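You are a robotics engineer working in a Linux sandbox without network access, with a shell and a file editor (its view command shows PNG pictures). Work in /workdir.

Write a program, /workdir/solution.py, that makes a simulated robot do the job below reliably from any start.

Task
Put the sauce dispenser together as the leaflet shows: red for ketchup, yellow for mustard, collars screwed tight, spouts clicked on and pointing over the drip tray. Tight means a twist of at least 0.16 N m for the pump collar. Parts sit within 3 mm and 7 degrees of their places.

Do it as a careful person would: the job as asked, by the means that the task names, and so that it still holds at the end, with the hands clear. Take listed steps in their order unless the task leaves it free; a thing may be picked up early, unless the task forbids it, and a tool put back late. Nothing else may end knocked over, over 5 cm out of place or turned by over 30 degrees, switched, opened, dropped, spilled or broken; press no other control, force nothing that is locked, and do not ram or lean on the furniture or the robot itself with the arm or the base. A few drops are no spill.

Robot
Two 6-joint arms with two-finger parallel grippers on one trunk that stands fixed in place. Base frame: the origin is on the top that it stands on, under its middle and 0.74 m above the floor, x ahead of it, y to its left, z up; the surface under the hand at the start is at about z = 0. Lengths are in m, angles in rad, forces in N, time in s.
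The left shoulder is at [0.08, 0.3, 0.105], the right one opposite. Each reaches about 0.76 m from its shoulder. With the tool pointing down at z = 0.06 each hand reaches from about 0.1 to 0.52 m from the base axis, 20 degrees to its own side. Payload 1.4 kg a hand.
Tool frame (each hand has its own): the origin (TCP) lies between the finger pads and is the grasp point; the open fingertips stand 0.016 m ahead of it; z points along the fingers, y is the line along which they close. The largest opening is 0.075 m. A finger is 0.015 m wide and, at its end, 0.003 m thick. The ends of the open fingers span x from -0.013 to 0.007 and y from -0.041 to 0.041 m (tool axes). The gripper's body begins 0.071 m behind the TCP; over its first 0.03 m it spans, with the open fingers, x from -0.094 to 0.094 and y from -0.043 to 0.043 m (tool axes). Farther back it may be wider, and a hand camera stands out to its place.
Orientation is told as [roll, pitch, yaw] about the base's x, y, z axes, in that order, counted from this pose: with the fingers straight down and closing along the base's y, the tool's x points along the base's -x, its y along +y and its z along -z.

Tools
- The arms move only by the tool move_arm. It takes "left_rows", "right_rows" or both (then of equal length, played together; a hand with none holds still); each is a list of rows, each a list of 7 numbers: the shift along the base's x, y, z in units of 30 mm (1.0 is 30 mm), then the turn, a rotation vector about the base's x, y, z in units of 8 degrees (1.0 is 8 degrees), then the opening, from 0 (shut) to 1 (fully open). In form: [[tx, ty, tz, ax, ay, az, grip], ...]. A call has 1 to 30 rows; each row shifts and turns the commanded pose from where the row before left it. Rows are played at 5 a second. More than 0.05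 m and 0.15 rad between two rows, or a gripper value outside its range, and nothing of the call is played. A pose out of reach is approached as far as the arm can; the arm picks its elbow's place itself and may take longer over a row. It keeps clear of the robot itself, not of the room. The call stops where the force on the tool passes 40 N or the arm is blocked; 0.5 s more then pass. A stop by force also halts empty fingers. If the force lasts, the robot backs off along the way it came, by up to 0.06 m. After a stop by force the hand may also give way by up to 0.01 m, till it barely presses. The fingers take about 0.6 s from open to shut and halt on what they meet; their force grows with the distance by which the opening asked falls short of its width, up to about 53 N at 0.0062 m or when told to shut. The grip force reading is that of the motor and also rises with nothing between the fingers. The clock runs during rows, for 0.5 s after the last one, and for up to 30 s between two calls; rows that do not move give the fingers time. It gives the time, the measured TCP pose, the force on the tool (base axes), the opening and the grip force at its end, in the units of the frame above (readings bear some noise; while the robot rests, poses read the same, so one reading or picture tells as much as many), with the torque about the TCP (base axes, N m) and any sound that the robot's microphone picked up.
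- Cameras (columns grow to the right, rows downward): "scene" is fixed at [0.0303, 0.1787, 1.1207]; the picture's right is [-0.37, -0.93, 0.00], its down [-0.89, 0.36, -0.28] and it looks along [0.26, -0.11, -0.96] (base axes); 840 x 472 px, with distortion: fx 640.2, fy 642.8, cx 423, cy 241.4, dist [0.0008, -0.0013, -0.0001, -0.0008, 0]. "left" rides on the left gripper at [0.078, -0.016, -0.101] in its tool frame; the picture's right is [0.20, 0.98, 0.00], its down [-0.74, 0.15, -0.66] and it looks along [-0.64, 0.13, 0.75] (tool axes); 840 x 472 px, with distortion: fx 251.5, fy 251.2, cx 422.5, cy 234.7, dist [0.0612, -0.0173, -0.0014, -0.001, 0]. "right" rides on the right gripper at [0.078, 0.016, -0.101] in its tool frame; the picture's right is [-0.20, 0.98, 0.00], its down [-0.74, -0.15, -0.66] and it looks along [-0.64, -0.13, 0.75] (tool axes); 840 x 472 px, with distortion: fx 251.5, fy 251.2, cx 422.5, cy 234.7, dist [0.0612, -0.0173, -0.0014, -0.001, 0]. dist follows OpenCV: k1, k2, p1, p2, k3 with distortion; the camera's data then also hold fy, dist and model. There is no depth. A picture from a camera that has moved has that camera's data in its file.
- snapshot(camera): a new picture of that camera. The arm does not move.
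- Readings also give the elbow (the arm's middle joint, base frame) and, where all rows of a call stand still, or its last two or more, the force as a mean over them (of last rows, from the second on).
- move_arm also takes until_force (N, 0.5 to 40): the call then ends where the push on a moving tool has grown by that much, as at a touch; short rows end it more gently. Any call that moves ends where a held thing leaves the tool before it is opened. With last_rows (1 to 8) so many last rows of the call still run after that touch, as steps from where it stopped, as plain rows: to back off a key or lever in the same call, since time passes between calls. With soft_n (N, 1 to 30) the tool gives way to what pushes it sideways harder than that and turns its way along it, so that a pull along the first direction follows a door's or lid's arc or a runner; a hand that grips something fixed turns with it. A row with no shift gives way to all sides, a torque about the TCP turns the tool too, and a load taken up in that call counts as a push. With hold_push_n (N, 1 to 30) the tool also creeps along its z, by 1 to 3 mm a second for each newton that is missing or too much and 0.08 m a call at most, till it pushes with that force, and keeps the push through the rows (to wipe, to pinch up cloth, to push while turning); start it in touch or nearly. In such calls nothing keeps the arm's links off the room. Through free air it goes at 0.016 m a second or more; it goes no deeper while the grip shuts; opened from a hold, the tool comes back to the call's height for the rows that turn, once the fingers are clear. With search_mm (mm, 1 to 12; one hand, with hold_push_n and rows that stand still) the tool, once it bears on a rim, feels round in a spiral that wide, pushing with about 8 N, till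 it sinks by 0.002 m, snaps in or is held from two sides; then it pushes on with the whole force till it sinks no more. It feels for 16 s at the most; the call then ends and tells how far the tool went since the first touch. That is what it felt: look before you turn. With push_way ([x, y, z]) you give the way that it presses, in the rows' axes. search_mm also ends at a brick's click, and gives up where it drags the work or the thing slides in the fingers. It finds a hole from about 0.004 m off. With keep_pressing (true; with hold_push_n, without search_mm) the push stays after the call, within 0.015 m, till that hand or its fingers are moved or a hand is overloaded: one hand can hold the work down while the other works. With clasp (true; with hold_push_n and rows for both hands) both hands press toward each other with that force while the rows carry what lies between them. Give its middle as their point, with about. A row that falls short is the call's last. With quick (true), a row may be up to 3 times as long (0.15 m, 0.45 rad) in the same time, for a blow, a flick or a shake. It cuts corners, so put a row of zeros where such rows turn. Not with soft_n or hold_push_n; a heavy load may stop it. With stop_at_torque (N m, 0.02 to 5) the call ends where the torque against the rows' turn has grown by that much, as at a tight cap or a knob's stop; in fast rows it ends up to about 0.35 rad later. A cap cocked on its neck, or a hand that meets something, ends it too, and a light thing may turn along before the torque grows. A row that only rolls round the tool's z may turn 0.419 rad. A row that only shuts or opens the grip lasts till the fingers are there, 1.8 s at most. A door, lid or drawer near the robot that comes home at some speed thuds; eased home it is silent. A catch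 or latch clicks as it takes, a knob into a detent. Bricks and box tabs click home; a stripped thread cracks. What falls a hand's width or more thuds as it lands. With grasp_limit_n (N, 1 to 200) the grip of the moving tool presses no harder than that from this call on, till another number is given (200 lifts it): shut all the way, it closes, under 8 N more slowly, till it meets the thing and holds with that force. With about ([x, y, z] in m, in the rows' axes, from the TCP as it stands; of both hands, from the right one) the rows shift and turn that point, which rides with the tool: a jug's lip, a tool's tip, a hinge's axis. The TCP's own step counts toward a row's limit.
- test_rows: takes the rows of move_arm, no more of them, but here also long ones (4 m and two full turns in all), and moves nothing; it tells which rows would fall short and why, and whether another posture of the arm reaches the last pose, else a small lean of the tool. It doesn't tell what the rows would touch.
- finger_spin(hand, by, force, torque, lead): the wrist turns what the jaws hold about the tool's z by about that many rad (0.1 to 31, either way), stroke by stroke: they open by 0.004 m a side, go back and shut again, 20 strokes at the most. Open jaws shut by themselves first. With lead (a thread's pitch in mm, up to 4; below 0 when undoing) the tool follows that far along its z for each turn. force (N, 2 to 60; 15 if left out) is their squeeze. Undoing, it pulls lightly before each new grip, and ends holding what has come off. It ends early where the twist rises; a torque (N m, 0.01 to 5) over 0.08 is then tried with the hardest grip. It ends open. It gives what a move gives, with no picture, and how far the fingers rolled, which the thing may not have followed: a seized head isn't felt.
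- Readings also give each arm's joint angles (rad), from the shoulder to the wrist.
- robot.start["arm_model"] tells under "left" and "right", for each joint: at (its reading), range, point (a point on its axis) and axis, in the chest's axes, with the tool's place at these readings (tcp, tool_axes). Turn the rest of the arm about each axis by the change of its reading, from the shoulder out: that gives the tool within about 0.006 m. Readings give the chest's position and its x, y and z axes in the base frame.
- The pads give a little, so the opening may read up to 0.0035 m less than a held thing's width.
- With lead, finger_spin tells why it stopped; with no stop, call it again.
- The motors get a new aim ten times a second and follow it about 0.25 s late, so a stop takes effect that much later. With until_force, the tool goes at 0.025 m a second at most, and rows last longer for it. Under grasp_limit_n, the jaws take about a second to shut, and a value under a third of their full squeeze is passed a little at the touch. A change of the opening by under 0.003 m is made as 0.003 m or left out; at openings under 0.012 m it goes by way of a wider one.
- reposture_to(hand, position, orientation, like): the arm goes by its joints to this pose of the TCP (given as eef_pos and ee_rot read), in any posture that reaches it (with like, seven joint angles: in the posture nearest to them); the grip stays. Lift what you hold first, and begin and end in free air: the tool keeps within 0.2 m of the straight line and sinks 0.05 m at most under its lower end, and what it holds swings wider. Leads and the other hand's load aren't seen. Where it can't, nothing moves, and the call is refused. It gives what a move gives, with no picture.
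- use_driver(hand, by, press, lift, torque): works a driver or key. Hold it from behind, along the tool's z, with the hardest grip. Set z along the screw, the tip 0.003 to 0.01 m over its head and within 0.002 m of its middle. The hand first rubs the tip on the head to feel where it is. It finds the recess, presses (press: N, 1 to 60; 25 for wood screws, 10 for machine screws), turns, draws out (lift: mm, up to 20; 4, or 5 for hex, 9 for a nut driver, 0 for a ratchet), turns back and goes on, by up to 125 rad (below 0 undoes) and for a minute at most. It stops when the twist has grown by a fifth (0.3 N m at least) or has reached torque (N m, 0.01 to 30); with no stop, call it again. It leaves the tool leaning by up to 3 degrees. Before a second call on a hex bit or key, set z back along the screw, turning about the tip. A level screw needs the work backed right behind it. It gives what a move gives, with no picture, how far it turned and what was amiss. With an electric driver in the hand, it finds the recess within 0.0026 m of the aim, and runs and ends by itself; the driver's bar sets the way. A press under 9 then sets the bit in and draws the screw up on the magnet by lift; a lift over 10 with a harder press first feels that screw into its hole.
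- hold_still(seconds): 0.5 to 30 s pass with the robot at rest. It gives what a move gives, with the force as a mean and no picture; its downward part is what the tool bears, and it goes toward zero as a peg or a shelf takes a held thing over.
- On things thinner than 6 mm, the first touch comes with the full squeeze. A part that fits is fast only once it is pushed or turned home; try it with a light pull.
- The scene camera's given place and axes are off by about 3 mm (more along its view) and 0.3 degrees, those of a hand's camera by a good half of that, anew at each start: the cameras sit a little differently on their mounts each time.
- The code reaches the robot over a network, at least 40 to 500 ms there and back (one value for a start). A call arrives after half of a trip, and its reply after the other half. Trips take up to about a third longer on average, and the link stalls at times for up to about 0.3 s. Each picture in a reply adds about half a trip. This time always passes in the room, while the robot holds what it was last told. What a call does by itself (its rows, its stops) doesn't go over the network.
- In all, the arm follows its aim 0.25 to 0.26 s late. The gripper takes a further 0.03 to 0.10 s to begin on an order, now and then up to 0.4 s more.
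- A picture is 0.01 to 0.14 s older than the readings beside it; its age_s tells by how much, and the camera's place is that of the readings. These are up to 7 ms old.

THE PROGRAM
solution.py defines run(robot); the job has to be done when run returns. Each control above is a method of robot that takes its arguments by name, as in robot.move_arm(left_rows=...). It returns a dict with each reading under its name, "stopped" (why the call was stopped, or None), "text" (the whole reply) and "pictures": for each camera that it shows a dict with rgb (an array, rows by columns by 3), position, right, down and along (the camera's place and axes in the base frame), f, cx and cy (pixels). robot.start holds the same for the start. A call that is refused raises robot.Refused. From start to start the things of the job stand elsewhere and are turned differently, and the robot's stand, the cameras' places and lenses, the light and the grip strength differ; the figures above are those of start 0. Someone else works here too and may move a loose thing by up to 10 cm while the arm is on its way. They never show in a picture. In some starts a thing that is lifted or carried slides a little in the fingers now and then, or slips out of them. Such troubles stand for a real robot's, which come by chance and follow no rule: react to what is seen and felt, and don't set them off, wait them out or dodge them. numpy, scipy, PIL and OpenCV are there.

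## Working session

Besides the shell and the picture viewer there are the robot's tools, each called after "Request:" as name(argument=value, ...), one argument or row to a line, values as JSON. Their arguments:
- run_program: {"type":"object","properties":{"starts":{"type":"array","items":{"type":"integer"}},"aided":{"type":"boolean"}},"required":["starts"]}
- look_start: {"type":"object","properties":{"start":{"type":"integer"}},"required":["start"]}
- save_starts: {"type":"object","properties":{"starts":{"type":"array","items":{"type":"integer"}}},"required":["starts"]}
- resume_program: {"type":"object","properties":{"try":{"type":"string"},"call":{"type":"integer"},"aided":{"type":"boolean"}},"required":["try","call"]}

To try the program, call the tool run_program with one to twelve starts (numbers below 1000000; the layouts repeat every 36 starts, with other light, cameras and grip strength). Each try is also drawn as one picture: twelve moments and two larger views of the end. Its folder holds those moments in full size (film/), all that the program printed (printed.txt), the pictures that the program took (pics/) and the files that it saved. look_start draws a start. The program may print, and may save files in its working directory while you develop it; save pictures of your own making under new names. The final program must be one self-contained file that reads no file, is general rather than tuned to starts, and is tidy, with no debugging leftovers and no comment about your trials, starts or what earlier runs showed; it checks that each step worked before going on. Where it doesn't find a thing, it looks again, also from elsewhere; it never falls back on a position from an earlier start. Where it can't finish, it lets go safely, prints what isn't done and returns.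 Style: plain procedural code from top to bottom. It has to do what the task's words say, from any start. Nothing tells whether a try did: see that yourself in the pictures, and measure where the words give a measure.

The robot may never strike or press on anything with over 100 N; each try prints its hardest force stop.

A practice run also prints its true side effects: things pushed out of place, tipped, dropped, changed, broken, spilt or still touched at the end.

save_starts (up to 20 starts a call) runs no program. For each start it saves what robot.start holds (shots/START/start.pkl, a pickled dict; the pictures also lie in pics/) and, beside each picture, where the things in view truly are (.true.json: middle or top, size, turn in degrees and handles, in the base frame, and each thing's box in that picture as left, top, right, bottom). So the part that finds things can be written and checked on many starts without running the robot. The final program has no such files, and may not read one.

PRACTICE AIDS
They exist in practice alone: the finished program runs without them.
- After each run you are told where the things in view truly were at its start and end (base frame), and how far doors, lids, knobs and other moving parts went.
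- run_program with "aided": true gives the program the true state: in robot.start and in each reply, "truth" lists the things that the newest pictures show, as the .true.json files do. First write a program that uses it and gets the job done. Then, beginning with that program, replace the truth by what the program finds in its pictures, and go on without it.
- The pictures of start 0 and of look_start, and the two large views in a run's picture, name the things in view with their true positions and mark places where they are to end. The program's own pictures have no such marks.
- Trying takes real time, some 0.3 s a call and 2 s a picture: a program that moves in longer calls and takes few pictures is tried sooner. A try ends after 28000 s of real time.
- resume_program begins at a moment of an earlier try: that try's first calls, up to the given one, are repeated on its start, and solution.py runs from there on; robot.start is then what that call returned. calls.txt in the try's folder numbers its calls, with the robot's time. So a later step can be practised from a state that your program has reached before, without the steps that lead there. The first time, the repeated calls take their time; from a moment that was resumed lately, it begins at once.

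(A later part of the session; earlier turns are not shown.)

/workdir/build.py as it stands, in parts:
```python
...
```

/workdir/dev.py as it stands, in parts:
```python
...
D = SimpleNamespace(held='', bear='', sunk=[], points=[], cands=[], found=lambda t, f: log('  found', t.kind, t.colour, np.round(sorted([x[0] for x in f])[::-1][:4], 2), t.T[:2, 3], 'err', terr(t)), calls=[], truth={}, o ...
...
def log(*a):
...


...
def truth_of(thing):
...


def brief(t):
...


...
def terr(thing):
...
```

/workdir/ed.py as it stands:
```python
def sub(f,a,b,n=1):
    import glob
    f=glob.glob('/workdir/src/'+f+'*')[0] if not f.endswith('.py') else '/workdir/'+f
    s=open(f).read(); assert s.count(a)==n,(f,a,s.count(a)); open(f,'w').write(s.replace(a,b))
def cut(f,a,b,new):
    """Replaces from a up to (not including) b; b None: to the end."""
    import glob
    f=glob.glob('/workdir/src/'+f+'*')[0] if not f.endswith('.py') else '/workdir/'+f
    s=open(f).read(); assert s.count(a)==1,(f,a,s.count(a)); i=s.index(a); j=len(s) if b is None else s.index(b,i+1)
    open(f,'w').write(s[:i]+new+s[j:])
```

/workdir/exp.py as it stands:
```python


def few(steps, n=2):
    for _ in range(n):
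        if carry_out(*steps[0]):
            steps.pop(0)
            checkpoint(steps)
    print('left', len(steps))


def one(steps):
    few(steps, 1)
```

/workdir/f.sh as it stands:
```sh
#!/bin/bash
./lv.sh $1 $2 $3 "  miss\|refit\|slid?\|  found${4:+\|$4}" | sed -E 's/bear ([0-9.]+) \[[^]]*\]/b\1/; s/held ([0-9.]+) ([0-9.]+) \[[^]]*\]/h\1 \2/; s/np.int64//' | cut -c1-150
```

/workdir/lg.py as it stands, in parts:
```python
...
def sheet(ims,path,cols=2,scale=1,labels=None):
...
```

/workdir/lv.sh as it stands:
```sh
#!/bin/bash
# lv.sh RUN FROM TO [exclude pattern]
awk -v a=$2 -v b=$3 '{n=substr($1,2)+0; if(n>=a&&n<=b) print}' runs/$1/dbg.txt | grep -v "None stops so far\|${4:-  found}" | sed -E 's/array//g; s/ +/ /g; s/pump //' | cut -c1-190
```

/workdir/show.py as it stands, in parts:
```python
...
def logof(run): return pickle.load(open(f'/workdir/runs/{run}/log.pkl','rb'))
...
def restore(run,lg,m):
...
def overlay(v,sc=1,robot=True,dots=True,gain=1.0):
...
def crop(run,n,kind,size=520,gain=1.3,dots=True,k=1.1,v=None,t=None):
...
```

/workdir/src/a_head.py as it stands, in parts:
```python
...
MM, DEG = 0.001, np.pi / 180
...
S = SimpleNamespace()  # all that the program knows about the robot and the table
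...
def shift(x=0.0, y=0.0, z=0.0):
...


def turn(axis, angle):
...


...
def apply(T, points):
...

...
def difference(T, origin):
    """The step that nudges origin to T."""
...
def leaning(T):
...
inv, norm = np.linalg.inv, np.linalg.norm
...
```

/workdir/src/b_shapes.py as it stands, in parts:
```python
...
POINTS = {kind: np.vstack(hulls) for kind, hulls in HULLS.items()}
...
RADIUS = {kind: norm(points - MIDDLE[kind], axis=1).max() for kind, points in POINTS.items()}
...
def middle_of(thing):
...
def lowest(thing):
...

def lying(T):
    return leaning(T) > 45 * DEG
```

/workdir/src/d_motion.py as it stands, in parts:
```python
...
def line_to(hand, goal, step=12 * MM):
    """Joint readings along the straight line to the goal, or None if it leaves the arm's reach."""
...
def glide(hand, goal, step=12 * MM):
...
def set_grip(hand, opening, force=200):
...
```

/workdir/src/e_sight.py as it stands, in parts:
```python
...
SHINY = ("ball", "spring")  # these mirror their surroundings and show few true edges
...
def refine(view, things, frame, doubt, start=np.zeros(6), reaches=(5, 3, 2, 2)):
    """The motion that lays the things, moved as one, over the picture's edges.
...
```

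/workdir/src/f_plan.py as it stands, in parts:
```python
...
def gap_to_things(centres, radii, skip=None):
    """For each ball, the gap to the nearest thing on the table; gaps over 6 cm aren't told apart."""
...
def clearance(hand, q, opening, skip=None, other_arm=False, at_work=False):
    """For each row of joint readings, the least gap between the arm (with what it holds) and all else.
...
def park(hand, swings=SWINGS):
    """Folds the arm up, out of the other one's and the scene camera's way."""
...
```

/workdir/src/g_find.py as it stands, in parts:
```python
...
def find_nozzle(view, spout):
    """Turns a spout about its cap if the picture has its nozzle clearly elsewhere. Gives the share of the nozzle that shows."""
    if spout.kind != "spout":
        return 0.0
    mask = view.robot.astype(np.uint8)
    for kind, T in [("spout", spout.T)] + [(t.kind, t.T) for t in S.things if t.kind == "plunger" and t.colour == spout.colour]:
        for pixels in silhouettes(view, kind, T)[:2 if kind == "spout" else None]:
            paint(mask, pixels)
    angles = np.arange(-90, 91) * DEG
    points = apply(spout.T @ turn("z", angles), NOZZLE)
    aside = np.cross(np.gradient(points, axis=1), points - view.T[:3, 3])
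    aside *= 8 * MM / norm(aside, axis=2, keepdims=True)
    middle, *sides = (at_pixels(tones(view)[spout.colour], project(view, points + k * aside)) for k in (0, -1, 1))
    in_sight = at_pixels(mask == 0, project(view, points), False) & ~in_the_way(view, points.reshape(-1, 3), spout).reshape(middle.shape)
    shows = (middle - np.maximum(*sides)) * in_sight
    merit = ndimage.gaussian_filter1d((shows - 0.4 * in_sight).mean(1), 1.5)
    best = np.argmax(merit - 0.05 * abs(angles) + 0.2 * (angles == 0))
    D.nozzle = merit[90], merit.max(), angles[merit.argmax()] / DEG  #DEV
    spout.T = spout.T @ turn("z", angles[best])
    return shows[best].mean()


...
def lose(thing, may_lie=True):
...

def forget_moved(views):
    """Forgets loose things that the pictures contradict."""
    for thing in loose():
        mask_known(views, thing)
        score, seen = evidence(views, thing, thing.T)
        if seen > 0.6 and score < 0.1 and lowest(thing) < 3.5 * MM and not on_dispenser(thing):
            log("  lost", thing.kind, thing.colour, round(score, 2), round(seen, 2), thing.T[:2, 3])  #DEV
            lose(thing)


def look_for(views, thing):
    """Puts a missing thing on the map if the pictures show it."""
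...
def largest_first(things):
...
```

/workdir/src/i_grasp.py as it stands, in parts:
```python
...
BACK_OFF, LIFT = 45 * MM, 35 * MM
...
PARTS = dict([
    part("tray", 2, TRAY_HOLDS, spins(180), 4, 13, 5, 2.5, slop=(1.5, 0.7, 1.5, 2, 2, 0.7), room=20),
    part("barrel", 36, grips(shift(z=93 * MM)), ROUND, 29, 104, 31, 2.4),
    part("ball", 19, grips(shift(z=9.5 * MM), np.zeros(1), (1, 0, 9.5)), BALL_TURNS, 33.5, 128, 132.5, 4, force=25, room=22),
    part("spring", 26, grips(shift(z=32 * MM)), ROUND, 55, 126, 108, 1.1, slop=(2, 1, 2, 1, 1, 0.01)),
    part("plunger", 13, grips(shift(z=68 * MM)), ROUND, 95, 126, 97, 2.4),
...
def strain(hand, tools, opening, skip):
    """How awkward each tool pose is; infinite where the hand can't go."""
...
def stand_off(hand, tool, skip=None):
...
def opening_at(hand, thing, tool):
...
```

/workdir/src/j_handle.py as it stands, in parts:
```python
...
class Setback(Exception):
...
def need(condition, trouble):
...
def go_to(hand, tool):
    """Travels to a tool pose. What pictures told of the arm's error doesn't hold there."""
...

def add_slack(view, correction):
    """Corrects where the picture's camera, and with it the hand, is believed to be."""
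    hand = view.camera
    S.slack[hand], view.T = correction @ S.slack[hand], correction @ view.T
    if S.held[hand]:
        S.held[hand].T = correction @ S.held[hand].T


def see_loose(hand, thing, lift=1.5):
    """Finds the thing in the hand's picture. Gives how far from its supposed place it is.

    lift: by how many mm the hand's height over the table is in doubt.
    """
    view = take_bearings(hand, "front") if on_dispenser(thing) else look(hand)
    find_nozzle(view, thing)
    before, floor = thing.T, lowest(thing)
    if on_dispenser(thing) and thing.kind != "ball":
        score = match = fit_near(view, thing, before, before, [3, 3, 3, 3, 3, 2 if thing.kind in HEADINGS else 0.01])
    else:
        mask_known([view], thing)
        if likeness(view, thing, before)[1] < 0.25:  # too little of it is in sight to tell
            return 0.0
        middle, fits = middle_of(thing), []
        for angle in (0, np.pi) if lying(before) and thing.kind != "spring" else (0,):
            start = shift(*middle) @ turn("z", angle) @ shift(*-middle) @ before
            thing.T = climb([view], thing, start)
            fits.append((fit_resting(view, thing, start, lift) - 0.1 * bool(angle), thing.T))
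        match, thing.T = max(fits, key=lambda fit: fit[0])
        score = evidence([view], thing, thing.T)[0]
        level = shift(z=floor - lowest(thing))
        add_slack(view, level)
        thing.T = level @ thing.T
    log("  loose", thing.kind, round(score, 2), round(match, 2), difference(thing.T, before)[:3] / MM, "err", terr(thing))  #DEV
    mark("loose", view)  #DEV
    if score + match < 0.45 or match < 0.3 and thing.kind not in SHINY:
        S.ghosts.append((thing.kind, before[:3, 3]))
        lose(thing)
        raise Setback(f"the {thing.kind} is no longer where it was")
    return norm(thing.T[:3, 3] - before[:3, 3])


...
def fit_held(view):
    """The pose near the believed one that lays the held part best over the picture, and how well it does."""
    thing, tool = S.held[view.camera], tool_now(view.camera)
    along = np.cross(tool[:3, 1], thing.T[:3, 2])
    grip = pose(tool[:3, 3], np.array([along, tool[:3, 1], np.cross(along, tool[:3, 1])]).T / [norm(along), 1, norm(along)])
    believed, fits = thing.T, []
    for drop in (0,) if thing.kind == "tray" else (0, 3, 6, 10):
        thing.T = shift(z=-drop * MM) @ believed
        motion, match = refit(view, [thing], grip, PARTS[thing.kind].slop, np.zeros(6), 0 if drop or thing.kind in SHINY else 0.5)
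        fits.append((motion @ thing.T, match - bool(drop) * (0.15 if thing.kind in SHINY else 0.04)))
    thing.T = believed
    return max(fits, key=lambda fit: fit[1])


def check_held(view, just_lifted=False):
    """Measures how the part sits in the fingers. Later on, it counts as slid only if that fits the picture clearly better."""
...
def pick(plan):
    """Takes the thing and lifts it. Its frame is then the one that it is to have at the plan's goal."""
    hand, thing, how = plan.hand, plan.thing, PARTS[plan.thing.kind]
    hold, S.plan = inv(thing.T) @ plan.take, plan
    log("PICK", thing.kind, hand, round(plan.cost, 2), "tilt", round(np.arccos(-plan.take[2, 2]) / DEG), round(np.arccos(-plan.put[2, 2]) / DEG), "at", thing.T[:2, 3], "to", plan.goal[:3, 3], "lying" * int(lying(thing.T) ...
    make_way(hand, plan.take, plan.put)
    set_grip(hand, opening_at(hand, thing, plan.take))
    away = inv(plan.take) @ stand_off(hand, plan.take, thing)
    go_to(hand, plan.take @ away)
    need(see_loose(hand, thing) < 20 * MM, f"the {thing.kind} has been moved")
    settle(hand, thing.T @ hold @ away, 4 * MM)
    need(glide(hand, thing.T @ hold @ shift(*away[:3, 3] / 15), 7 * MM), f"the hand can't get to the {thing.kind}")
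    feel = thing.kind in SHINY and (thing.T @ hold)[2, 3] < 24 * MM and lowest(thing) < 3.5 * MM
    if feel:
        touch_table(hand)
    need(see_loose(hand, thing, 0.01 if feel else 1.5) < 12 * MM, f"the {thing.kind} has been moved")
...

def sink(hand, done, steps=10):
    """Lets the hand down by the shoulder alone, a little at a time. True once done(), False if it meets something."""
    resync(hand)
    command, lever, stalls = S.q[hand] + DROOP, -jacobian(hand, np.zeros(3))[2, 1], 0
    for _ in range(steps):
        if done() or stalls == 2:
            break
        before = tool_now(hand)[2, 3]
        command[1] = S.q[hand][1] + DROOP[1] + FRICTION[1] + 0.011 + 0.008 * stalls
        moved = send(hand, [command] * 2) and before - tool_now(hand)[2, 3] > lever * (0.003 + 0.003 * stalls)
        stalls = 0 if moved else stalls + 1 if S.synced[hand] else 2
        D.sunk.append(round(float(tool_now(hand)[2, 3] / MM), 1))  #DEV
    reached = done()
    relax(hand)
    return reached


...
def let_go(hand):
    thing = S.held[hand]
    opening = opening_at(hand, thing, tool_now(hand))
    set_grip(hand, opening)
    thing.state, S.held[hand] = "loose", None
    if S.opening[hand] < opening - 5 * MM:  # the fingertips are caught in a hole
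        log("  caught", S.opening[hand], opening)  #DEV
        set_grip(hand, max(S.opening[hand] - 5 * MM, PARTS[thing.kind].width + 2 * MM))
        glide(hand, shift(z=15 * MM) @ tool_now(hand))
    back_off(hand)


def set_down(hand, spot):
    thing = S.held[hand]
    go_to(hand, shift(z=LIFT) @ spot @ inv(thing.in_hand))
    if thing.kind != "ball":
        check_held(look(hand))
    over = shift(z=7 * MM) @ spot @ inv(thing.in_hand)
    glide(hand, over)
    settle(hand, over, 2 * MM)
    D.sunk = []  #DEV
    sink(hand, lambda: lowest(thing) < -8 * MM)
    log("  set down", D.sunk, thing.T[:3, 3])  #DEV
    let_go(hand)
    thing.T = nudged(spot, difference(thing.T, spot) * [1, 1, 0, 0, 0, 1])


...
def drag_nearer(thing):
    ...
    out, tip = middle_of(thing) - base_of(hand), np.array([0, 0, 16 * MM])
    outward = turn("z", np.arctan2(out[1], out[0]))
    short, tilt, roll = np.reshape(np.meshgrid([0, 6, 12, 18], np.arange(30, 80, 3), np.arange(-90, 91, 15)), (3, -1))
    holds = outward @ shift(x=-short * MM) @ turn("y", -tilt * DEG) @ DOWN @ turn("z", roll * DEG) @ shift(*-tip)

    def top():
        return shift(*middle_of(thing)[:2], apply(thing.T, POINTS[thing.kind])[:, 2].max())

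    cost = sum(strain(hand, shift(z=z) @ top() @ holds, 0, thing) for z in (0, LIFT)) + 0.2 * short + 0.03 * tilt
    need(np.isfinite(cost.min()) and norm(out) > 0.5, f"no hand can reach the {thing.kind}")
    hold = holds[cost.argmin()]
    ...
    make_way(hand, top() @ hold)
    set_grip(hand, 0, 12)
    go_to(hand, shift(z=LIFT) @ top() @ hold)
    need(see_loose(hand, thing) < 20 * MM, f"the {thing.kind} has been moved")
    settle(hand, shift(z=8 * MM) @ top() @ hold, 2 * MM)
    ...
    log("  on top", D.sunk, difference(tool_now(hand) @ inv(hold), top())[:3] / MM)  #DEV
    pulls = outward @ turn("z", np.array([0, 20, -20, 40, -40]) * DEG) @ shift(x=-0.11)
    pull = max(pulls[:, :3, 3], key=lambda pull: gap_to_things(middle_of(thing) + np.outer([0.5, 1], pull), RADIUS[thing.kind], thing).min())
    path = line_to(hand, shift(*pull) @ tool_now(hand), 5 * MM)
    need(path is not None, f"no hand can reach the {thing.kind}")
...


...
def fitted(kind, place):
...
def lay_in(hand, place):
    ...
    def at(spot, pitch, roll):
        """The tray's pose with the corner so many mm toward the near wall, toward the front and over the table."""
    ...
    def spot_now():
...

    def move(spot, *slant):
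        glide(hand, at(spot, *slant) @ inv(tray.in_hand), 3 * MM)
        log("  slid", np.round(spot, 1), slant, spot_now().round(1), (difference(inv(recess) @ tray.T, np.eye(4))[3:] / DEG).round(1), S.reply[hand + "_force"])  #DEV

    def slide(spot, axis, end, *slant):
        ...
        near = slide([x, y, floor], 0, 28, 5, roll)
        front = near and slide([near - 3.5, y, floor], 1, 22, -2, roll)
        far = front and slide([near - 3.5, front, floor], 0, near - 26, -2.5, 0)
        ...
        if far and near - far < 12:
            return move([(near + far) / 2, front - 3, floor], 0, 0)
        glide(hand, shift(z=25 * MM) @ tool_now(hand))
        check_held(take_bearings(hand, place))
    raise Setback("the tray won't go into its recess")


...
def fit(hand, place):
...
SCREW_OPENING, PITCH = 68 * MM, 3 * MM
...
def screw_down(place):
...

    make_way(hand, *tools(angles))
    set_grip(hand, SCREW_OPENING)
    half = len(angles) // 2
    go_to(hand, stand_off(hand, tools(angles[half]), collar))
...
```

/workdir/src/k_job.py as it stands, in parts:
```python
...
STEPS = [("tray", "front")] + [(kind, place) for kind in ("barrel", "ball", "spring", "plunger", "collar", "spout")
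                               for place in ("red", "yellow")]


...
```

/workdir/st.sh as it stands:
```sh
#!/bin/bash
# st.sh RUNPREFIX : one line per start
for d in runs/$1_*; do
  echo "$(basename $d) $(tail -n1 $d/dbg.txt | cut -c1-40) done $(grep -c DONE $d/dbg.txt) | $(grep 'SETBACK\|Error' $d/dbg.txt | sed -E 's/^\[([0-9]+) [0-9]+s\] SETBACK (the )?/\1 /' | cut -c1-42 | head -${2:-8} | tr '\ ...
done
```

```bash
cd /workdir && cat > e.py <<'E'
from ed import *
# 1 fingers
sub('j','''def add_slack(view, correction):''','''def ready_fingers(hand, opening, force=200):
    """Sets the opening for the next job; the hand first leaves if something is in the fingers' way."""
    gaps = [clearance(hand, S.q[hand][None], between)[0] for between in np.linspace(S.opening[hand], opening, 6)]
    if min(gaps) < min(gaps[0] - MM, 4 * MM):
        need(park(hand), "no free way for the arm")
    set_grip(hand, opening, force)


def add_slack(view, correction):''')
sub('j','    set_grip(hand, opening_at(hand, thing, plan.take))\n    away','    ready_fingers(hand, opening_at(hand, thing, plan.take))\n    away')
sub('j','    set_grip(hand, SCREW_OPENING)\n    half','    ready_fingers(hand, SCREW_OPENING)\n    half')
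sub('j','    set_grip(hand, opening)\n    go_to(hand, stand_off(hand, plan.take, spout))','    ready_fingers(hand, opening)\n    go_to(hand, stand_off(hand, plan.take, spout))')
# 2 drag
cut('j','    cost = sum(strain(hand, shift(z=z) @ top()','    need(np.isfinite(cost.min())','''    pulls = (outward @ turn("z", np.array([0, 20, -20, 40, -40]) * DEG) @ shift(x=-0.11))[:, :3, 3]
    pull = max(pulls, key=lambda pull: gap_to_things(middle_of(thing) + np.outer([0.5, 1], pull), RADIUS[thing.kind], thing).min())
    stations = shift(z=LIFT), np.eye(4), shift(*pull / 2), shift(*pull)
    cost = sum(strain(hand, station @ top() @ holds, 0, thing) for station in stations) + 0.3 * short + 0.05 * tilt
''')
cut('j','    pulls = outward @ turn("z", np.array([0, 20','    path = line_to(hand, shift(*pull)','')
sub('j','    set_grip(hand, 0, 12)\n    go_to(hand, shift(z=LIFT) @ top() @ hold)','    ready_fingers(hand, 0, 12)\n    go_to(hand, shift(z=LIFT) @ top() @ hold)')
# 3 fit_held
sub('j','''    thing.T = believed
    return max(fits, key=lambda fit: fit[1])''','''    if thing.kind not in ("tray", *SHINY) and max(match for _, match in fits) < 0.6:  # it may have turned between the pads
        for angle in np.array([-21, -14, -7, 7, 14, 21]) * DEG:
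            thing.T = grip @ shift(z=0.0) @ turn("y", angle) @ inv(grip) @ believed
            motion, match = refine(view, [thing], grip, np.multiply(PARTS[thing.kind].slop, 1.5), reaches=(9, 6, 4, 2, 2))
            fits.append((motion @ thing.T, match - 0.08))
    thing.T = believed
    return max(fits, key=lambda fit: fit[1])'''.replace(' @ shift(z=0.0)',''))
# 4 set down
sub('j','''    over = shift(z=7 * MM) @ spot @ inv(thing.in_hand)
    glide(hand, over)''','''    over = shift(z=10 * MM) @ spot @ inv(thing.in_hand)
    glide(hand, over, 6 * MM)''')
# 5 tray
sub('g','''    forget_moved(views)
    for thing in largest_first(S.missing):
        look_for(views, thing)
    for thing in S.things:
        if thing.state == "fitted":
            thing.T = S.dispenser.T @ thing.seat
''','''    forget_moved(views)
    for thing in largest_first(S.missing):
        look_for(views, thing)
    for thing in [thing for thing in S.things if thing.state == "fitted"]:
        before, thing.T = thing.T, S.dispenser.T @ thing.seat
        if thing.kind == "tray" and displacement(thing, before) > 20 * MM:  # a jolt may have thrown it out
            lose(thing)
''')
sub('b','''def lying(T):''','''def displacement(thing, before):
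    """How far any point of the thing is from where an earlier pose has it."""
    return norm(apply(thing.T, POINTS[thing.kind]) - apply(before, POINTS[thing.kind]), axis=1).max()


def lying(T):''')
sub('k','''                               for place in ("red", "yellow")]
''','''                               for place in ("red", "yellow")]
''')
sub('k','''            steps.pop(0)
''','''            steps.pop(0)
            if not steps and not fitted(*STEPS[0]):
                steps.append(STEPS[0])
''')
# 6 lay_in
sub('j','''        glide(hand, at(spot, *slant) @ inv(tray.in_hand), 3 * MM)
        log("  slid", np.round(spot, 1), slant, spot_now().round(1), (difference(inv(recess) @ tray.T, np.eye(4))[3:] / DEG).round(1), S.reply[hand + "_force"])  #DEV
''','''        moved = glide(hand, at(spot, *slant) @ inv(tray.in_hand), 3 * MM)
        log("  slid", moved, np.round(spot, 1), slant, spot_now().round(1), (difference(inv(recess) @ tray.T, np.eye(4))[3:] / DEG).round(1), S.reply[hand + "_force"])  #DEV
        return moved
''')
sub('j','''            move(spot, *slant)
            if (spot''','''            if not move(spot, *slant):
                break
            if (spot''')
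sub('j','''        front = near and''','''        floor = min(floor, spot_now()[2])
        front = near and''')
sub('j','''            return move([(near + far) / 2, front - 3, floor], 0, 0)
''','''            move([(near + far) / 2, front - 3, floor], 0, 0)
            return
''')
# 7 nozzle
sub('g','angles = np.arange(-90, 91) * DEG','angles = np.arange(-180, 180) * DEG')
sub('g','merit[90]','merit[180]')
sub('j','''    find_nozzle(view, thing)
    before, floor = thing.T, lowest(thing)''','''    supposed = thing.T
    find_nozzle(view, thing)
    before, floor = thing.T, lowest(thing)''')
sub('j','''  # too little of it is in sight to tell
            return 0.0''','''  # too little of it is in sight to tell
            return displacement(thing, supposed)''')
sub('j','    return norm(thing.T[:3, 3] - before[:3, 3])\n','    return displacement(thing, supposed)\n')
# 8 sink
sub('j','def sink(hand, done, steps=10):','def sink(hand, done):')
sub('j','''    for _ in range(steps):
        if done() or stalls == 2:''','''    for _ in range(14):
        if done() or stalls >= (2 if S.reply[hand + "_force"][2] > 2 else 4):''')
sub('j','stalls + 1 if S.synced[hand] else 2','stalls + 1 if S.synced[hand] else 4')
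E
python3 e.py && python3 build.py dev && cat > t.py <<'E'
from show import *
run='036_start36'; lg=logof(run); ims=[]
for n in (719,767):
    m=[m for m in lg['views'] if m['n']==n][-1]; v=restore(run,lg,m)
    t=[t for t in S.things if t.state=='held'][0]; S.held['left']=t
    b=t.T.copy(); check_held(v)
    print(n,D.held,difference(t.T,b)/[MM,MM,MM,DEG,DEG,DEG],leaning(b)/DEG,leaning(t.T)/DEG,brief(truth_of(t)))
    ims.append(crop(run,n,'collar',500,1.8,True,1.7,v,t))
sheet(ims,'v/a.png',2,1,['']*2)
run='036_start44'; lg=logof(run)
for m in lg['views']:
    if m['tag'] in('loose','held') and 900<m['n']<952:
        v=restore(run,lg,m); t=[t for t in S.things if t.kind=='spout' and t.colour=='yellow'][0]
        e=terr(t); s=find_nozzle(v,t); print(m['n'],m['tag'],e,terr(t),round(s,2),np.round(D.nozzle,2))
E
python3 t.py
```

```text
2647 lines
719 held 0.60 0.62 [ 0.215 -0.062 -0.302  0.266  0.485 -0.001] [0. 0. 0. 0. 0. 0.] 1.1251650822493076 1.1251650822493076 ('pump collar', [0.372, 0.196, 0.134], -48.0, 4, [0.111, 0.157])
[0 0s]     refit collar [0.44 0.36]
[0 0s]     slid? 0.37 0.74 [-7.408  1.015 -1.586  3.635 13.828  0.283]
[0 0s]     slid? 0.74 0.85 [-0.132 -0.058 -0.187 -0.082  0.714  0.094]
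[0 0s]     slid? 0.85 0.89 [ 0.008 -0.037 -0.09  -0.191  0.309  0.081]
767 held 0.37 0.74 [ 1.509 -1.317 -2.164  3.635 13.828  0.283] [-7.532  0.92  -1.864  3.346 14.857  0.391] 1.7605626565772534 15.382514835943299 ('pump collar', [0.37, 0.194, 0.135], -48.0, 15, [0.105, 0.164])
903 loose [ -62.8   15.9   -0.  -134.9] [ -62.8   15.9   -0.  -134.9] 0.0 [  0.   0. -22.]
912 held [ -63.6   15.     1.1 -133.8] [ -63.6   15.     1.1 -133.8] 0.0 [  0.     0.22 134.  ]
929 loose [-29.9  60.1  -0.  145. ] [-3.2  1.4  0.  -2. ] 1.0 [  -0.16    0.59 -147.  ]
933 loose [ 5.9 38.4 -0.  71.8] [-1.7 -0.4  0.  -0.2] 0.75 [ -0.08   0.33 -72.  ]
943 loose [ 7.8 27.6 -0.  40.9] [ 7.8 27.6 -0.  40.9] 0.69 [  0.3    0.47 -41.  ]
951 loose [-1.4  1.2  0.  -0.2] [-1.4  1.2  0.  -0.2] 0.88 [0.46 0.46 0.  ]
```

```bash
cd /workdir && cat > e.py <<'E'
from ed import *
sub('g','best = np.argmax(merit - 0.05 * abs(angles) + 0.2 * (angles == 0))','best = np.argmax(merit - 0.03 * abs(angles) + (angles == 0) * (0.08 + 0.12 * (merit > 0.05)))')
E
python3 e.py && python3 t.py | tail -6 && python3 build.py dev && cp -r src old/src_037
```

```text
903 loose [ -62.8   15.9   -0.  -134.9] [ -62.8   15.9   -0.  -134.9] 0.0 [  0.   0. -22.]
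912 held [ -63.6   15.     1.1 -133.8] [-3.7 -0.9  0.4  0.2] 0.57 [  0.     0.22 134.  ]
929 loose [-29.9  60.1  -0.  145. ] [-3.2  1.4  0.  -2. ] 1.0 [  -0.16    0.59 -147.  ]
933 loose [ 5.9 38.4 -0.  71.8] [-1.7 -0.4  0.  -0.2] 0.75 [ -0.08   0.33 -72.  ]
943 loose [ 7.8 27.6 -0.  40.9] [ 7.8 27.6 -0.  40.9] 0.69 [  0.3    0.47 -41.  ]
951 loose [-1.4  1.2  0.  -0.2] [-1.4  1.2  0.  -0.2] 0.88 [0.46 0.46 0.  ]
2647 lines
```

Request:
run_program(
  starts=[84,75,45,46,83,52,54,55,57],
  aided=true,
)

```text
start 84: the program ran to its end; ended at 1634 s after 1100 calls; force stops 0; side effects: none; picture: runs/037_start84/film.png
truly, at the start (base frame, m): sauce dispenser middle [0.37, 0.139, 0.052], turned -136.0 degrees; drip tray middle [0.607, 0.249, 0.011], turned -141.0 degrees; pump barrel middle [0.523, 0.315, 0.049], turned 131.0 degrees; valve ball middle [0.384, -0.035, 0.01], turned 93.0 degrees; pump spring middle [0.33, 0.328, 0.02], turned 47.0 degrees; pump plunger middle [0.114, -0.197, 0.04], turned -47.0 degrees; pump barrel middle [0.539, 0.111, 0.049], turned 22.0 degrees; valve ball middle [0.262, -0.047, 0.01], turned 40.0 degrees; pump spring middle [0.293, -0.236, 0.02], turned 150.0 degrees; pump plunger middle [0.591, 0.377, 0.04], turned 66.0 degrees; pump collar middle [0.827, 0.363, 0.02], turned -65.0 degrees; pump spout middle [0.459, 0.438, 0.015], turned -145.0 degrees; pump collar middle [0.188, -0.084, 0.02], turned 40.0 degrees; pump spout middle [0.025, -0.151, 0.015], turned -54.0 degrees; ball rest middle [0.262, -0.134, 0.007], turned -135.0 degrees; yellow mustard refill middle [0.198, -0.552, 0.13], turned -130.0 degrees
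truly, at the end (base frame, m): sauce dispenser middle [0.37, 0.139, 0.052], turned -136.0 degrees; drip tray middle [0.335, 0.177, 0.015], turned -136.0 degrees; pump plunger middle [0.435, 0.158, 0.135], turned 60.0 degrees; pump plunger middle [0.349, 0.074, 0.135], turned 10.0 degrees; pump collar middle [0.349, 0.074, 0.112], turned -115.0 degrees; pump spout middle [0.411, 0.184, 0.178], turned -137.0 degrees; pump collar middle [0.435, 0.158, 0.112], turned 89.0 degrees; pump spout middle [0.324, 0.099, 0.178], turned -135.0 degrees; yellow mustard refill middle [0.198, -0.552, 0.13], turned -130.0 degrees; ball rest middle [0.262, -0.134, 0.007], turned -135.0 degrees
Setback: the barrel is no longer where it was
Setback: the spout doesn't click on
The dispenser is put together.

start 75: the program ran to its end; ended at 1549 s after 1042 calls; force stops 0; side effects: none; picture: runs/037_start75/film.png
truly, at the start (base frame, m): sauce dispenser middle [0.468, 0.114, 0.052], turned 135.0 degrees; drip tray middle [0.696, 0.244, 0.011], turned -137.0 degrees; pump barrel middle [0.61, 0.36, 0.049], turned 60.0 degrees; valve ball middle [0.276, -0.041, 0.01], turned 154.0 degrees; pump spring middle [0.376, 0.408, 0.02], turned 8.0 degrees; pump plunger middle [0.583, -0.019, 0.04], turned 33.0 degrees; pump barrel middle [0.242, 0.033, 0.049], turned 67.0 degrees; valve ball middle [0.441, -0.086, 0.01], turned -147.0 degrees; pump spring middle [0.367, 0.293, 0.02], turned -178.0 degrees; pump plunger middle [0.781, 0.179, 0.04], turned 106.0 degrees; pump collar middle [0.719, 0.394, 0.02], turned -127.0 degrees; pump spout middle [0.527, 0.309, 0.015], turned 69.0 degrees; pump collar middle [0.172, -0.11, 0.02], turned 6.0 degrees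; pump spout middle [0.306, -0.327, 0.015], turned -79.0 degrees; ball rest middle [0.297, -0.17, 0.007], turned -135.0 degrees; yellow mustard refill middle [0.233, -0.587, 0.13], turned -130.0 degrees
truly, at the end (base frame, m): sauce dispenser middle [0.468, 0.114, 0.052], turned 135.0 degrees; drip tray middle [0.507, 0.149, 0.015], turned -46.0 degrees; pump plunger middle [0.487, 0.049, 0.135], turned 4.0 degrees; pump plunger middle [0.404, 0.135, 0.135], turned 88.0 degrees; pump collar middle [0.404, 0.134, 0.112], turned -156.0 degrees; pump spout middle [0.512, 0.074, 0.178], turned 135.0 degrees; pump collar middle [0.488, 0.049, 0.112], turned 61.0 degrees; pump spout middle [0.428, 0.16, 0.178], turned 137.0 degrees; yellow mustard refill middle [0.233, -0.587, 0.13], turned -130.0 degrees; ball rest middle [0.297, -0.17, 0.007], turned -135.0 degrees
Setback: the spout has been moved
Setback: the spout has been moved
Setback: the spout has been moved
The dispenser is put together.

start 45: the program ran to its end; ended at 1980 s after 1060 calls; force stops 0; side effects: none; picture: runs/037_start45/film.png
truly, at the start (base frame, m): sauce dispenser middle [0.344, 0.056, 0.052], turned 14.0 degrees; drip tray middle [0.566, 0.318, 0.011], turned -75.0 degrees; pump barrel middle [0.15, 0.141, 0.049], turned -152.0 degrees; valve ball middle [0.33, -0.265, 0.01], turned 40.0 degrees; pump spring middle [0.36, 0.223, 0.02], turned 6.0 degrees; pump plunger middle [0.45, -0.177, 0.04], turned -121.0 degrees; pump barrel middle [0.526, 0.085, 0.049], turned -111.0 degrees; valve ball middle [0.263, -0.237, 0.01], turned -92.0 degrees; pump spring middle [0.504, 0.019, 0.02], turned -3.0 degrees; pump plunger middle [0.266, 0.311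, 0.04], turned 129.0 degrees; pump collar middle [0.441, 0.283, 0.02], turned 165.0 degrees; pump spout middle [0.274, 0.416, 0.015], turned -173.0 degrees; pump collar middle [0.531, -0.103, 0.02], turned 55.0 degrees; pump spout middle [0.281, -0.155, 0.015], turned 27.0 degrees; ball rest middle [0.48, -0.26, 0.007], turned -90.0 degrees; leaflet middle [0.699, -0.022, 0.133], turned -88.0 degrees
truly, at the end (base frame, m): sauce dispenser middle [0.344, 0.056, 0.052], turned 14.0 degrees; drip tray middle [0.357, 0.008, 0.015], turned 14.0 degrees; pump plunger middle [0.278, 0.072, 0.135], turned -78.0 degrees; pump plunger middle [0.395, 0.101, 0.135], turned 52.0 degrees; pump collar middle [0.278, 0.072, 0.112], turned 124.0 degrees; pump spout middle [0.286, 0.038, 0.178], turned 13.0 degrees; pump collar middle [0.394, 0.101, 0.112], turned 87.0 degrees; pump spout middle [0.403, 0.067, 0.178], turned 13.0 degrees
Setback: the barrel is no longer where it was
Setback: the barrel is no longer where it was
Setback: the barrel has been moved
The dispenser is put together.

start 46: the program ran to its end; ended at 1290 s after 851 calls; force stops 0; side effects: none; picture: runs/037_start46/film.png
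truly, at the start (base frame, m): sauce dispenser middle [0.303, 0.05, 0.052], turned -178.0 degrees; drip tray middle [0.519, 0.19, 0.011], turned -96.0 degrees; pump barrel middle [0.48, 0.028, 0.049], turned 20.0 degrees; valve ball middle [0.527, -0.142, 0.01], turned -170.0 degrees; pump spring middle [0.336, 0.281, 0.02], turned -175.0 degrees; pump plunger middle [0.548, -0.263, 0.04], turned 65.0 degrees; pump barrel middle [0.465, -0.131, 0.049], turned -110.0 degrees; valve ball middle [0.236, -0.185, 0.01], turned -29.0 degrees; pump spring middle [0.559, -0.069, 0.02], turned -20.0 degrees; pump plunger middle [0.36, 0.333, 0.04], turned 44.0 degrees; pump collar middle [0.533, 0.435, 0.02], turned 53.0 degrees; pump spout middle [0.236, 0.228, 0.015], turned 165.0 degrees; pump collar middle [0.367, -0.253, 0.02], turned -113.0 degrees; pump spout middle [0.406, -0.452, 0.015], turned 106.0 degrees; ball rest middle [0.48, -0.26, 0.007], turned -90.0 degrees; leaflet middle [0.702, 0.061, 0.133], turned -89.0 degrees
truly, at the end (base frame, m): sauce dispenser middle [0.303, 0.05, 0.052], turned -179.0 degrees; drip tray middle [0.304, 0.103, 0.015], turned -178.0 degrees; pump plunger middle [0.364, 0.02, 0.135], turned 97.0 degrees; pump plunger middle [0.244, 0.018, 0.135], turned -20.0 degrees; pump collar middle [0.244, 0.017, 0.112], turned -23.0 degrees; pump spout middle [0.363, 0.055, 0.178], turned -179.0 degrees; pump collar middle [0.364, 0.02, 0.112], turned -81.0 degrees; pump spout middle [0.245, 0.053, 0.178], turned 180.0 degrees
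The dispenser is put together.

start 83: the program ran to its end; ended at 1394 s after 923 calls; force stops 0; side effects: none; picture: runs/037_start83/film.png
truly, at the start (base frame, m): sauce dispenser middle [0.236, 0.123, 0.052], turned -77.0 degrees; drip tray middle [0.461, 0.403, 0.011], turned -44.0 degrees; pump barrel middle [0.376, 0.561, 0.049], turned 171.0 degrees; valve ball middle [0.365, -0.091, 0.01], turned 157.0 degrees; pump spring middle [0.433, 0.096, 0.02], turned -88.0 degrees; pump plunger middle [0.38, 0.004, 0.04], turned -81.0 degrees; pump barrel middle [0.422, 0.248, 0.049], turned -114.0 degrees; valve ball middle [0.525, -0.123, 0.01], turned -25.0 degrees; pump spring middle [0.461, 0.014, 0.02], turned -135.0 degrees; pump plunger middle [0.547, 0.242, 0.04], turned 130.0 degrees; pump collar middle [0.21, 0.348, 0.02], turned 76.0 degrees; pump spout middle [0.507, 0.113, 0.015], turned 18.0 degrees; pump collar middle [0.528, -0.275, 0.02], turned 18.0 degrees; pump spout middle [0.328, -0.169, 0.015], turned -94.0 degrees; ball rest middle [0.48, -0.16, 0.007], turned -90.0 degrees; leaflet middle [0.71, 0.168, 0.133], turned -87.0 degrees
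truly, at the end (base frame, m): sauce dispenser middle [0.236, 0.123, 0.052], turned -77.0 degrees; drip tray middle [0.184, 0.11, 0.015], turned -77.0 degrees; pump plunger middle [0.253, 0.189, 0.135], turned -99.0 degrees; pump plunger middle [0.279, 0.071, 0.135], turned 83.0 degrees; pump collar middle [0.253, 0.189, 0.112], turned -9.0 degrees; pump spout middle [0.219, 0.18, 0.178], turned -77.0 degrees; pump collar middle [0.28, 0.072, 0.112], turned 79.0 degrees; pump spout middle [0.245, 0.064, 0.178], turned -78.0 degrees
The dispenser is put together.

start 52: the program ran to its end; ended at 1153 s after 898 calls; force stops 0; side effects: none; picture: runs/037_start52/film.png
truly, at the start (base frame, m): sauce dispenser middle [0.376, 0.042, 0.052], turned -89.0 degrees; drip tray middle [0.645, 0.323, 0.011], turned -165.0 degrees; pump barrel middle [0.177, 0.091, 0.049], turned -10.0 degrees; valve ball middle [0.534, 0.08, 0.01], turned -78.0 degrees; pump spring middle [0.428, -0.152, 0.02], turned -8.0 degrees; pump plunger middle [0.475, -0.357, 0.04], turned 74.0 degrees; pump barrel middle [0.408, -0.244, 0.049], turned 0.0 degrees; pump spring middle [0.505, -0.001, 0.02], turned -80.0 degrees; pump plunger middle [0.35, 0.249, 0.04], turned -152.0 degrees; pump collar middle [0.401, 0.382, 0.02], turned -167.0 degrees; pump spout middle [0.271, 0.281, 0.015], turned 23.0 degrees; pump collar middle [0.191, -0.029, 0.02], turned -10.0 degrees; pump spout middle [0.269, -0.246, 0.015], turned 4.0 degrees; ball rest middle [0.48, -0.26, 0.007], turned -90.0 degrees; leaflet middle [0.707, -0.02, 0.133], turned -95.0 degrees
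truly, at the end (base frame, m): sauce dispenser middle [0.376, 0.042, 0.052], turned -89.0 degrees; drip tray middle [0.296, 0.449, 0.011], turned -136.0 degrees; pump barrel middle [0.177, 0.091, 0.049], turned -10.0 degrees; valve ball middle [0.534, 0.08, 0.01], turned -78.0 degrees; pump spring middle [0.428, -0.152, 0.02], turned -8.0 degrees; pump plunger middle [0.475, -0.357, 0.04], turned 74.0 degrees; pump barrel middle [0.408, -0.244, 0.049], turned 0.0 degrees; valve ball middle [0.564, -0.208, 0.01], turned -180.0 degrees; pump spring middle [0.505, -0.001, 0.02], turned -80.0 degrees; pump plunger middle [0.35, 0.249, 0.04], turned -152.0 degrees; pump collar middle [0.401, 0.382, 0.02], turned -167.0 degrees; pump spout middle [0.271, 0.281, 0.015], turned 23.0 degrees; pump spout middle [0.269, -0.246, 0.015], turned 4.0 degrees
Setback: the tray has been moved
Setback: the tray won't go into its recess
Setback: the tray won't go into its recess
Setback: the tray won't go into its recess
Setback: the tray won't go into its recess
Setback: the tray won't go into its recess
Setback: the tray won't go into its recess
Setback: the tray won't go into its recess
Not done: tray (front), barrel (red), barrel (yellow), ball (red), ball (yellow), spring (red), spring (yellow), plunger (red), plunger (yellow), collar (red), collar (yellow), spout (red), spout (yellow)

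start 54: the program ran to its end; ended at 1638 s after 887 calls; force stops 0; side effects: none; picture: runs/037_start54/film.png
truly, at the start (base frame, m): sauce dispenser middle [0.369, 0.126, 0.052], turned -89.0 degrees; drip tray middle [0.497, 0.544, 0.011], turned 98.0 degrees; pump barrel middle [0.571, 0.216, 0.049], turned -44.0 degrees; valve ball middle [0.387, -0.06, 0.01], turned -150.0 degrees; pump spring middle [0.328, -0.037, 0.02], turned -28.0 degrees; pump plunger middle [0.388, -0.222, 0.04], turned 161.0 degrees; pump barrel middle [0.531, 0.063, 0.049], turned 60.0 degrees; valve ball middle [0.567, -0.139, 0.01], turned -17.0 degrees; pump spring middle [0.232, 0.106, 0.02], turned -91.0 degrees; pump plunger middle [0.393, 0.355, 0.04], turned -130.0 degrees; pump collar middle [0.281, 0.568, 0.02], turned 51.0 degrees; pump spout middle [0.242, 0.314, 0.015], turned 132.0 degrees; pump collar middle [0.484, -0.313, 0.02], turned -109.0 degrees; pump spout middle [0.274, -0.094, 0.015], turned -1.0 degrees; ball rest middle [0.48, -0.16, 0.007], turned -90.0 degrees; yellow mustard refill middle [0.73, -0.5, 0.13], turned -85.0 degrees
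truly, at the end (base frame, m): sauce dispenser middle [0.369, 0.126, 0.052], turned -89.0 degrees; drip tray middle [0.317, 0.123, 0.015], turned 91.0 degrees; pump plunger middle [0.399, 0.186, 0.135], turned -154.0 degrees; pump plunger middle [0.402, 0.066, 0.135], turned -173.0 degrees; pump collar middle [0.399, 0.186, 0.112], turned -20.0 degrees; pump spout middle [0.364, 0.185, 0.178], turned -88.0 degrees; pump collar middle [0.402, 0.066, 0.112], turned -61.0 degrees; pump spout middle [0.367, 0.066, 0.178], turned -89.0 degrees
The dispenser is put together.

start 55: the program ran to its end; ended at 1611 s after 946 calls; force stops 0; side effects: none; picture: runs/037_start55/film.png
truly, at the start (base frame, m): sauce dispenser middle [0.355, 0.102, 0.052], turned -92.0 degrees; drip tray middle [0.481, 0.336, 0.011], turned 107.0 degrees; pump barrel middle [0.527, 0.074, 0.049], turned 79.0 degrees; valve ball middle [0.247, -0.056, 0.01], turned 123.0 degrees; pump spring middle [0.331, 0.574, 0.02], turned -19.0 degrees; pump plunger middle [0.193, 0.112, 0.04], turned 77.0 degrees; pump barrel middle [0.402, -0.099, 0.049], turned 31.0 degrees; valve ball middle [0.486, -0.286, 0.01], turned -150.0 degrees; pump spring middle [0.227, 0.189, 0.02], turned -178.0 degrees; pump plunger middle [0.23, 0.254, 0.04], turned 92.0 degrees; pump collar middle [0.371, 0.311, 0.02], turned 64.0 degrees; pump spout middle [0.182, 0.397, 0.015], turned -25.0 degrees; pump collar middle [0.348, -0.214, 0.02], turned 136.0 degrees; pump spout middle [0.608, -0.187, 0.015], turned 55.0 degrees; ball rest middle [0.48, -0.16, 0.007], turned -90.0 degrees; leaflet middle [0.702, 0.122, 0.133], turned -84.0 degrees
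truly, at the end (base frame, m): sauce dispenser middle [0.355, 0.102, 0.052], turned -92.0 degrees; drip tray middle [0.302, 0.103, 0.015], turned 87.0 degrees; pump plunger middle [0.389, 0.16, 0.135], turned 87.0 degrees; pump plunger middle [0.384, 0.041, 0.135], turned 29.0 degrees; pump collar middle [0.389, 0.161, 0.112], turned 54.0 degrees; pump spout middle [0.354, 0.162, 0.178], turned -93.0 degrees; pump collar middle [0.384, 0.041, 0.112], turned 168.0 degrees; pump spout middle [0.349, 0.043, 0.178], turned -93.0 degrees
The dispenser is put together.

start 57: the program ran to its end; ended at 1299 s after 836 calls; force stops 0; side effects: none; picture: runs/037_start57/film.png
truly, at the start (base frame, m): sauce dispenser middle [0.317, 0.068, 0.052], turned -91.0 degrees; drip tray middle [0.469, 0.403, 0.011], turned 102.0 degrees; pump barrel middle [0.15, 0.023, 0.049], turned -12.0 degrees; valve ball middle [0.448, -0.044, 0.01], turned 118.0 degrees; pump spring middle [0.192, 0.181, 0.02], turned 172.0 degrees; pump plunger middle [0.323, -0.182, 0.04], turned -66.0 degrees; pump barrel middle [0.408, -0.111, 0.049], turned -60.0 degrees; valve ball middle [0.515, -0.234, 0.01], turned -29.0 degrees; pump spring middle [0.439, 0.239, 0.02], turned 16.0 degrees; pump plunger middle [0.444, 0.13, 0.04], turned -131.0 degrees; pump collar middle [0.138, 0.42, 0.02], turned -161.0 degrees; pump spout middle [0.25, 0.293, 0.015], turned 177.0 degrees; pump collar middle [0.217, -0.119, 0.02], turned 94.0 degrees; pump spout middle [0.462, -0.323, 0.015], turned 95.0 degrees; ball rest middle [0.43, -0.21, 0.007], turned -90.0 degrees; leaflet middle [0.658, 0.093, 0.133], turned -92.0 degrees
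truly, at the end (base frame, m): sauce dispenser middle [0.317, 0.068, 0.052], turned -91.0 degrees; drip tray middle [0.265, 0.067, 0.015], turned 89.0 degrees; pump plunger middle [0.35, 0.128, 0.135], turned -40.0 degrees; pump plunger middle [0.348, 0.008, 0.135], turned -149.0 degrees; pump collar middle [0.348, 0.008, 0.112], turned -86.0 degrees; pump spout middle [0.315, 0.128, 0.178], turned -91.0 degrees; pump collar middle [0.35, 0.128, 0.112], turned 124.0 degrees; pump spout middle [0.313, 0.008, 0.178], turned -90.0 degrees; ball rest middle [0.43, -0.21, 0.007], turned -90.0 degrees
The dispenser is put together.
```

```bash
cd /workdir; ./st.sh 037 4; ./f.sh 037_start52 70 900 | grep "PICK\|walls\|NOTE" | head -24;  ./f.sh 037_start52 95 150 | grep "slid\|touch" | head -22
```

```text
037_start45 [1060 1978s] cpu 118 rss 444 done 13 | 165 barrel is no longer where it was;249 barrel is no longer where it was;336 barrel has been moved;
037_start46 [851 1290s] cpu 88 rss 451 done 13 | 
037_start52 [898 1153s] cpu 102 rss 439 done 0 | 75 tray has been moved;192 tray won't go into its recess;300 tray won't go into its recess;401 tray won't go into its recess;
037_start54 [887 1636s] cpu 99 rss 447 done 13 | 
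037_start55 [946 1610s] cpu 103 rss 442 done 13 | 
037_start57 [836 1299s] cpu 99 rss 446 done 13 | 
037_start75 [1042 1549s] cpu 111 rss 443 done 13 | 957 spout has been moved;965 spout has been moved;974 spout has been moved;
037_start83 [923 1394s] cpu 92 rss 439 done 13 | 
037_start84 [1100 1633s] cpu 104 rss 414 done 13 | 150 barrel is no longer where it was;1046 spout doesn't click on;
[71 136s] PICK tray left 2.43 tilt 27 27 at [0.642 0.328] to [0.324 0.045 0.005] 
[76 161s] PICK tray left 4.65 tilt 30 30 at [0.651 0.295] to [0.324 0.045 0.005] 
[118 216s] walls None None None
[164 260s] walls None None None
[190 287s] walls None None None
[210 317s] PICK tray left 1.78 tilt 3 3 at [0.319 0.479] to [0.324 0.045 0.005] 
[249 368s] walls None None None
[272 392s] walls None None None
[298 419s] walls None None None
[316 448s] PICK tray left 2.74 tilt 3 3 at [0.157 0.516] to [0.324 0.045 0.005] 
[349 495s] walls None None None
[372 520s] walls None None None
[399 548s] walls None None None
[416 574s] PICK tray left 3.78 tilt 6 6 at [0.316 0.478] to [0.324 0.045 0.005] 
[486 652s] walls None None None
[511 678s] walls None None None
[535 704s] walls None None None
[554 734s] PICK tray left 4.24 tilt 15 15 at [0.157 0.515] to [0.324 0.045 0.005] 
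[589 784s] walls None None None
[611 806s] walls None None None
[634 830s] walls None None None
[656 862s] PICK tray left 5.18 tilt 15 15 at [0.237 0.439] to [0.324 0.045 0.005] 
[695 910s] walls None None None
[719 935s] walls None None None
[110 204s] touch [46.4, 43.9, 43.8, 42.7] [-8.3 -3.4 9.8] (([ 1.2, -48.9, 3.9]), 9) ('drip tray', [0.324, 0.083, 0.029], 90.0, 9, [0.008, 0.05])
[111 206s] slid True [-9. -4. 8.3] (5, (12)) [-9.6 -1.8 10.6] [11.5 -5.2 0.3] [1.1, 0.2, 2.0]
[112 207s] slid True [-4. -4. 8.3] (5, (12)) [-6.3 -3.1 10.3] [12. -5.4 0.6] [0.3, -1.3, 0.9]
[113 209s] slid True [ 1. -4. 8.3] (5, (12)) [-0.1 -2.6 9.6] [12.3 -5.3 0.7] [-0.2, -2.4, 0.6]
[114 210s] slid True [ 6. -4. 8.3] (5, (12)) [ 4.7 -4.4 9.3] [12.3 -5. 0.7] [0.3, -0.9, -0.5]
[115 212s] slid True [11. -4. 8.3] (5, (12)) [11.7 -2.9 8.6] [12.2 -4.9 0.9] [-1.2, 0.1, -0.4]
[116 213s] slid True [16. -4. 8.3] (5, (12)) [16.2 -3.3 9.2] [12. -4.7 0.8] [0.1, -1.2, 0.2]
[117 214s] slid True [21. -4. 8.3] (5, (12)) [21.7 -1.6 7.9] [11.7 -4.6 0.8] [0.8, -0.5, -0.3]
[118 216s] slid True [26. -4. 8.3] (5, (12)) [26.8 -1.7 7.7] [11.9 -4.5 0.8] [-0.9, 0.1, -0.5]
```

```bash
cd /workdir && ./f.sh 037_start52 70 460 | grep "loose\|lifted" | head -14; python3 show.py 037_start52 | cut -c1-20 >/dev/null; python3 - <<'E'
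from show import *
run='037_start52'; lg=logof(run)
ms=[m for m in lg['views'] if m['n']>70 and m['tag'] in ('loose','held','high')][:8]
sheet([overlay(restore(run,lg,m),0.75,False,True,1.3) for m in ms],'v/a.png',2,1,[f"{m['n']} {m['tag']}" for m in ms])
E
```

```text
[75 161s] loose tray 0.41 0.41 [ 8.292 -32.906 -0. ] err [45.5 19.2 1.2 3.3]
[80 166s] loose tray 0.49 0.63 [ 0.243 -4.1 -0. ] err [45.7 15.1 1.2 0.8]
[84 170s] loose tray 0.44 0.46 [-1.791 1.203 0. ] err [44. 16.3 1.2 0.7]
[92 177s] lifted 1.9 h0.44 0.54 err [46.1 14.3 2.9 0.3]
[213 320s] loose tray 0.54 0.59 [-0.396 1.21 0. ] err [49.9 1.6 1.3 -0.1]
[216 324s] loose tray 0.5 0.47 [-0.16 0.37 0. ] err [49.7 2. 1.3 -0. ]
[221 328s] lifted 2.0 h0.08 0.55 err [49.8 1.3 1. 0.3]
[319 451s] loose tray 0.01 0.48 [1.338 0.117 0. ] err [-1.3 52.9 1.3 -0.5]
[322 454s] loose tray 0.07 0.48 [0.311 0.035 0. ] err [-1. 52.9 1.3 -0.3]
[326 458s] lifted 2.0 h0.07 0.56 err [-1.5 51.6 0.2 -0.3]
[419 577s] loose tray 0.52 0.6 [ 0.415 -0.619 0. ] err [33.6 38.3 1.3 0.4]
[422 581s] loose tray 0.49 0.52 [-0.072 0.122 0. ] err [33.5 38.4 1.3 0.5]
[427 585s] lifted 2.0 h0.08 0.58 err [30.5 36.2 1.1 0.8]
```

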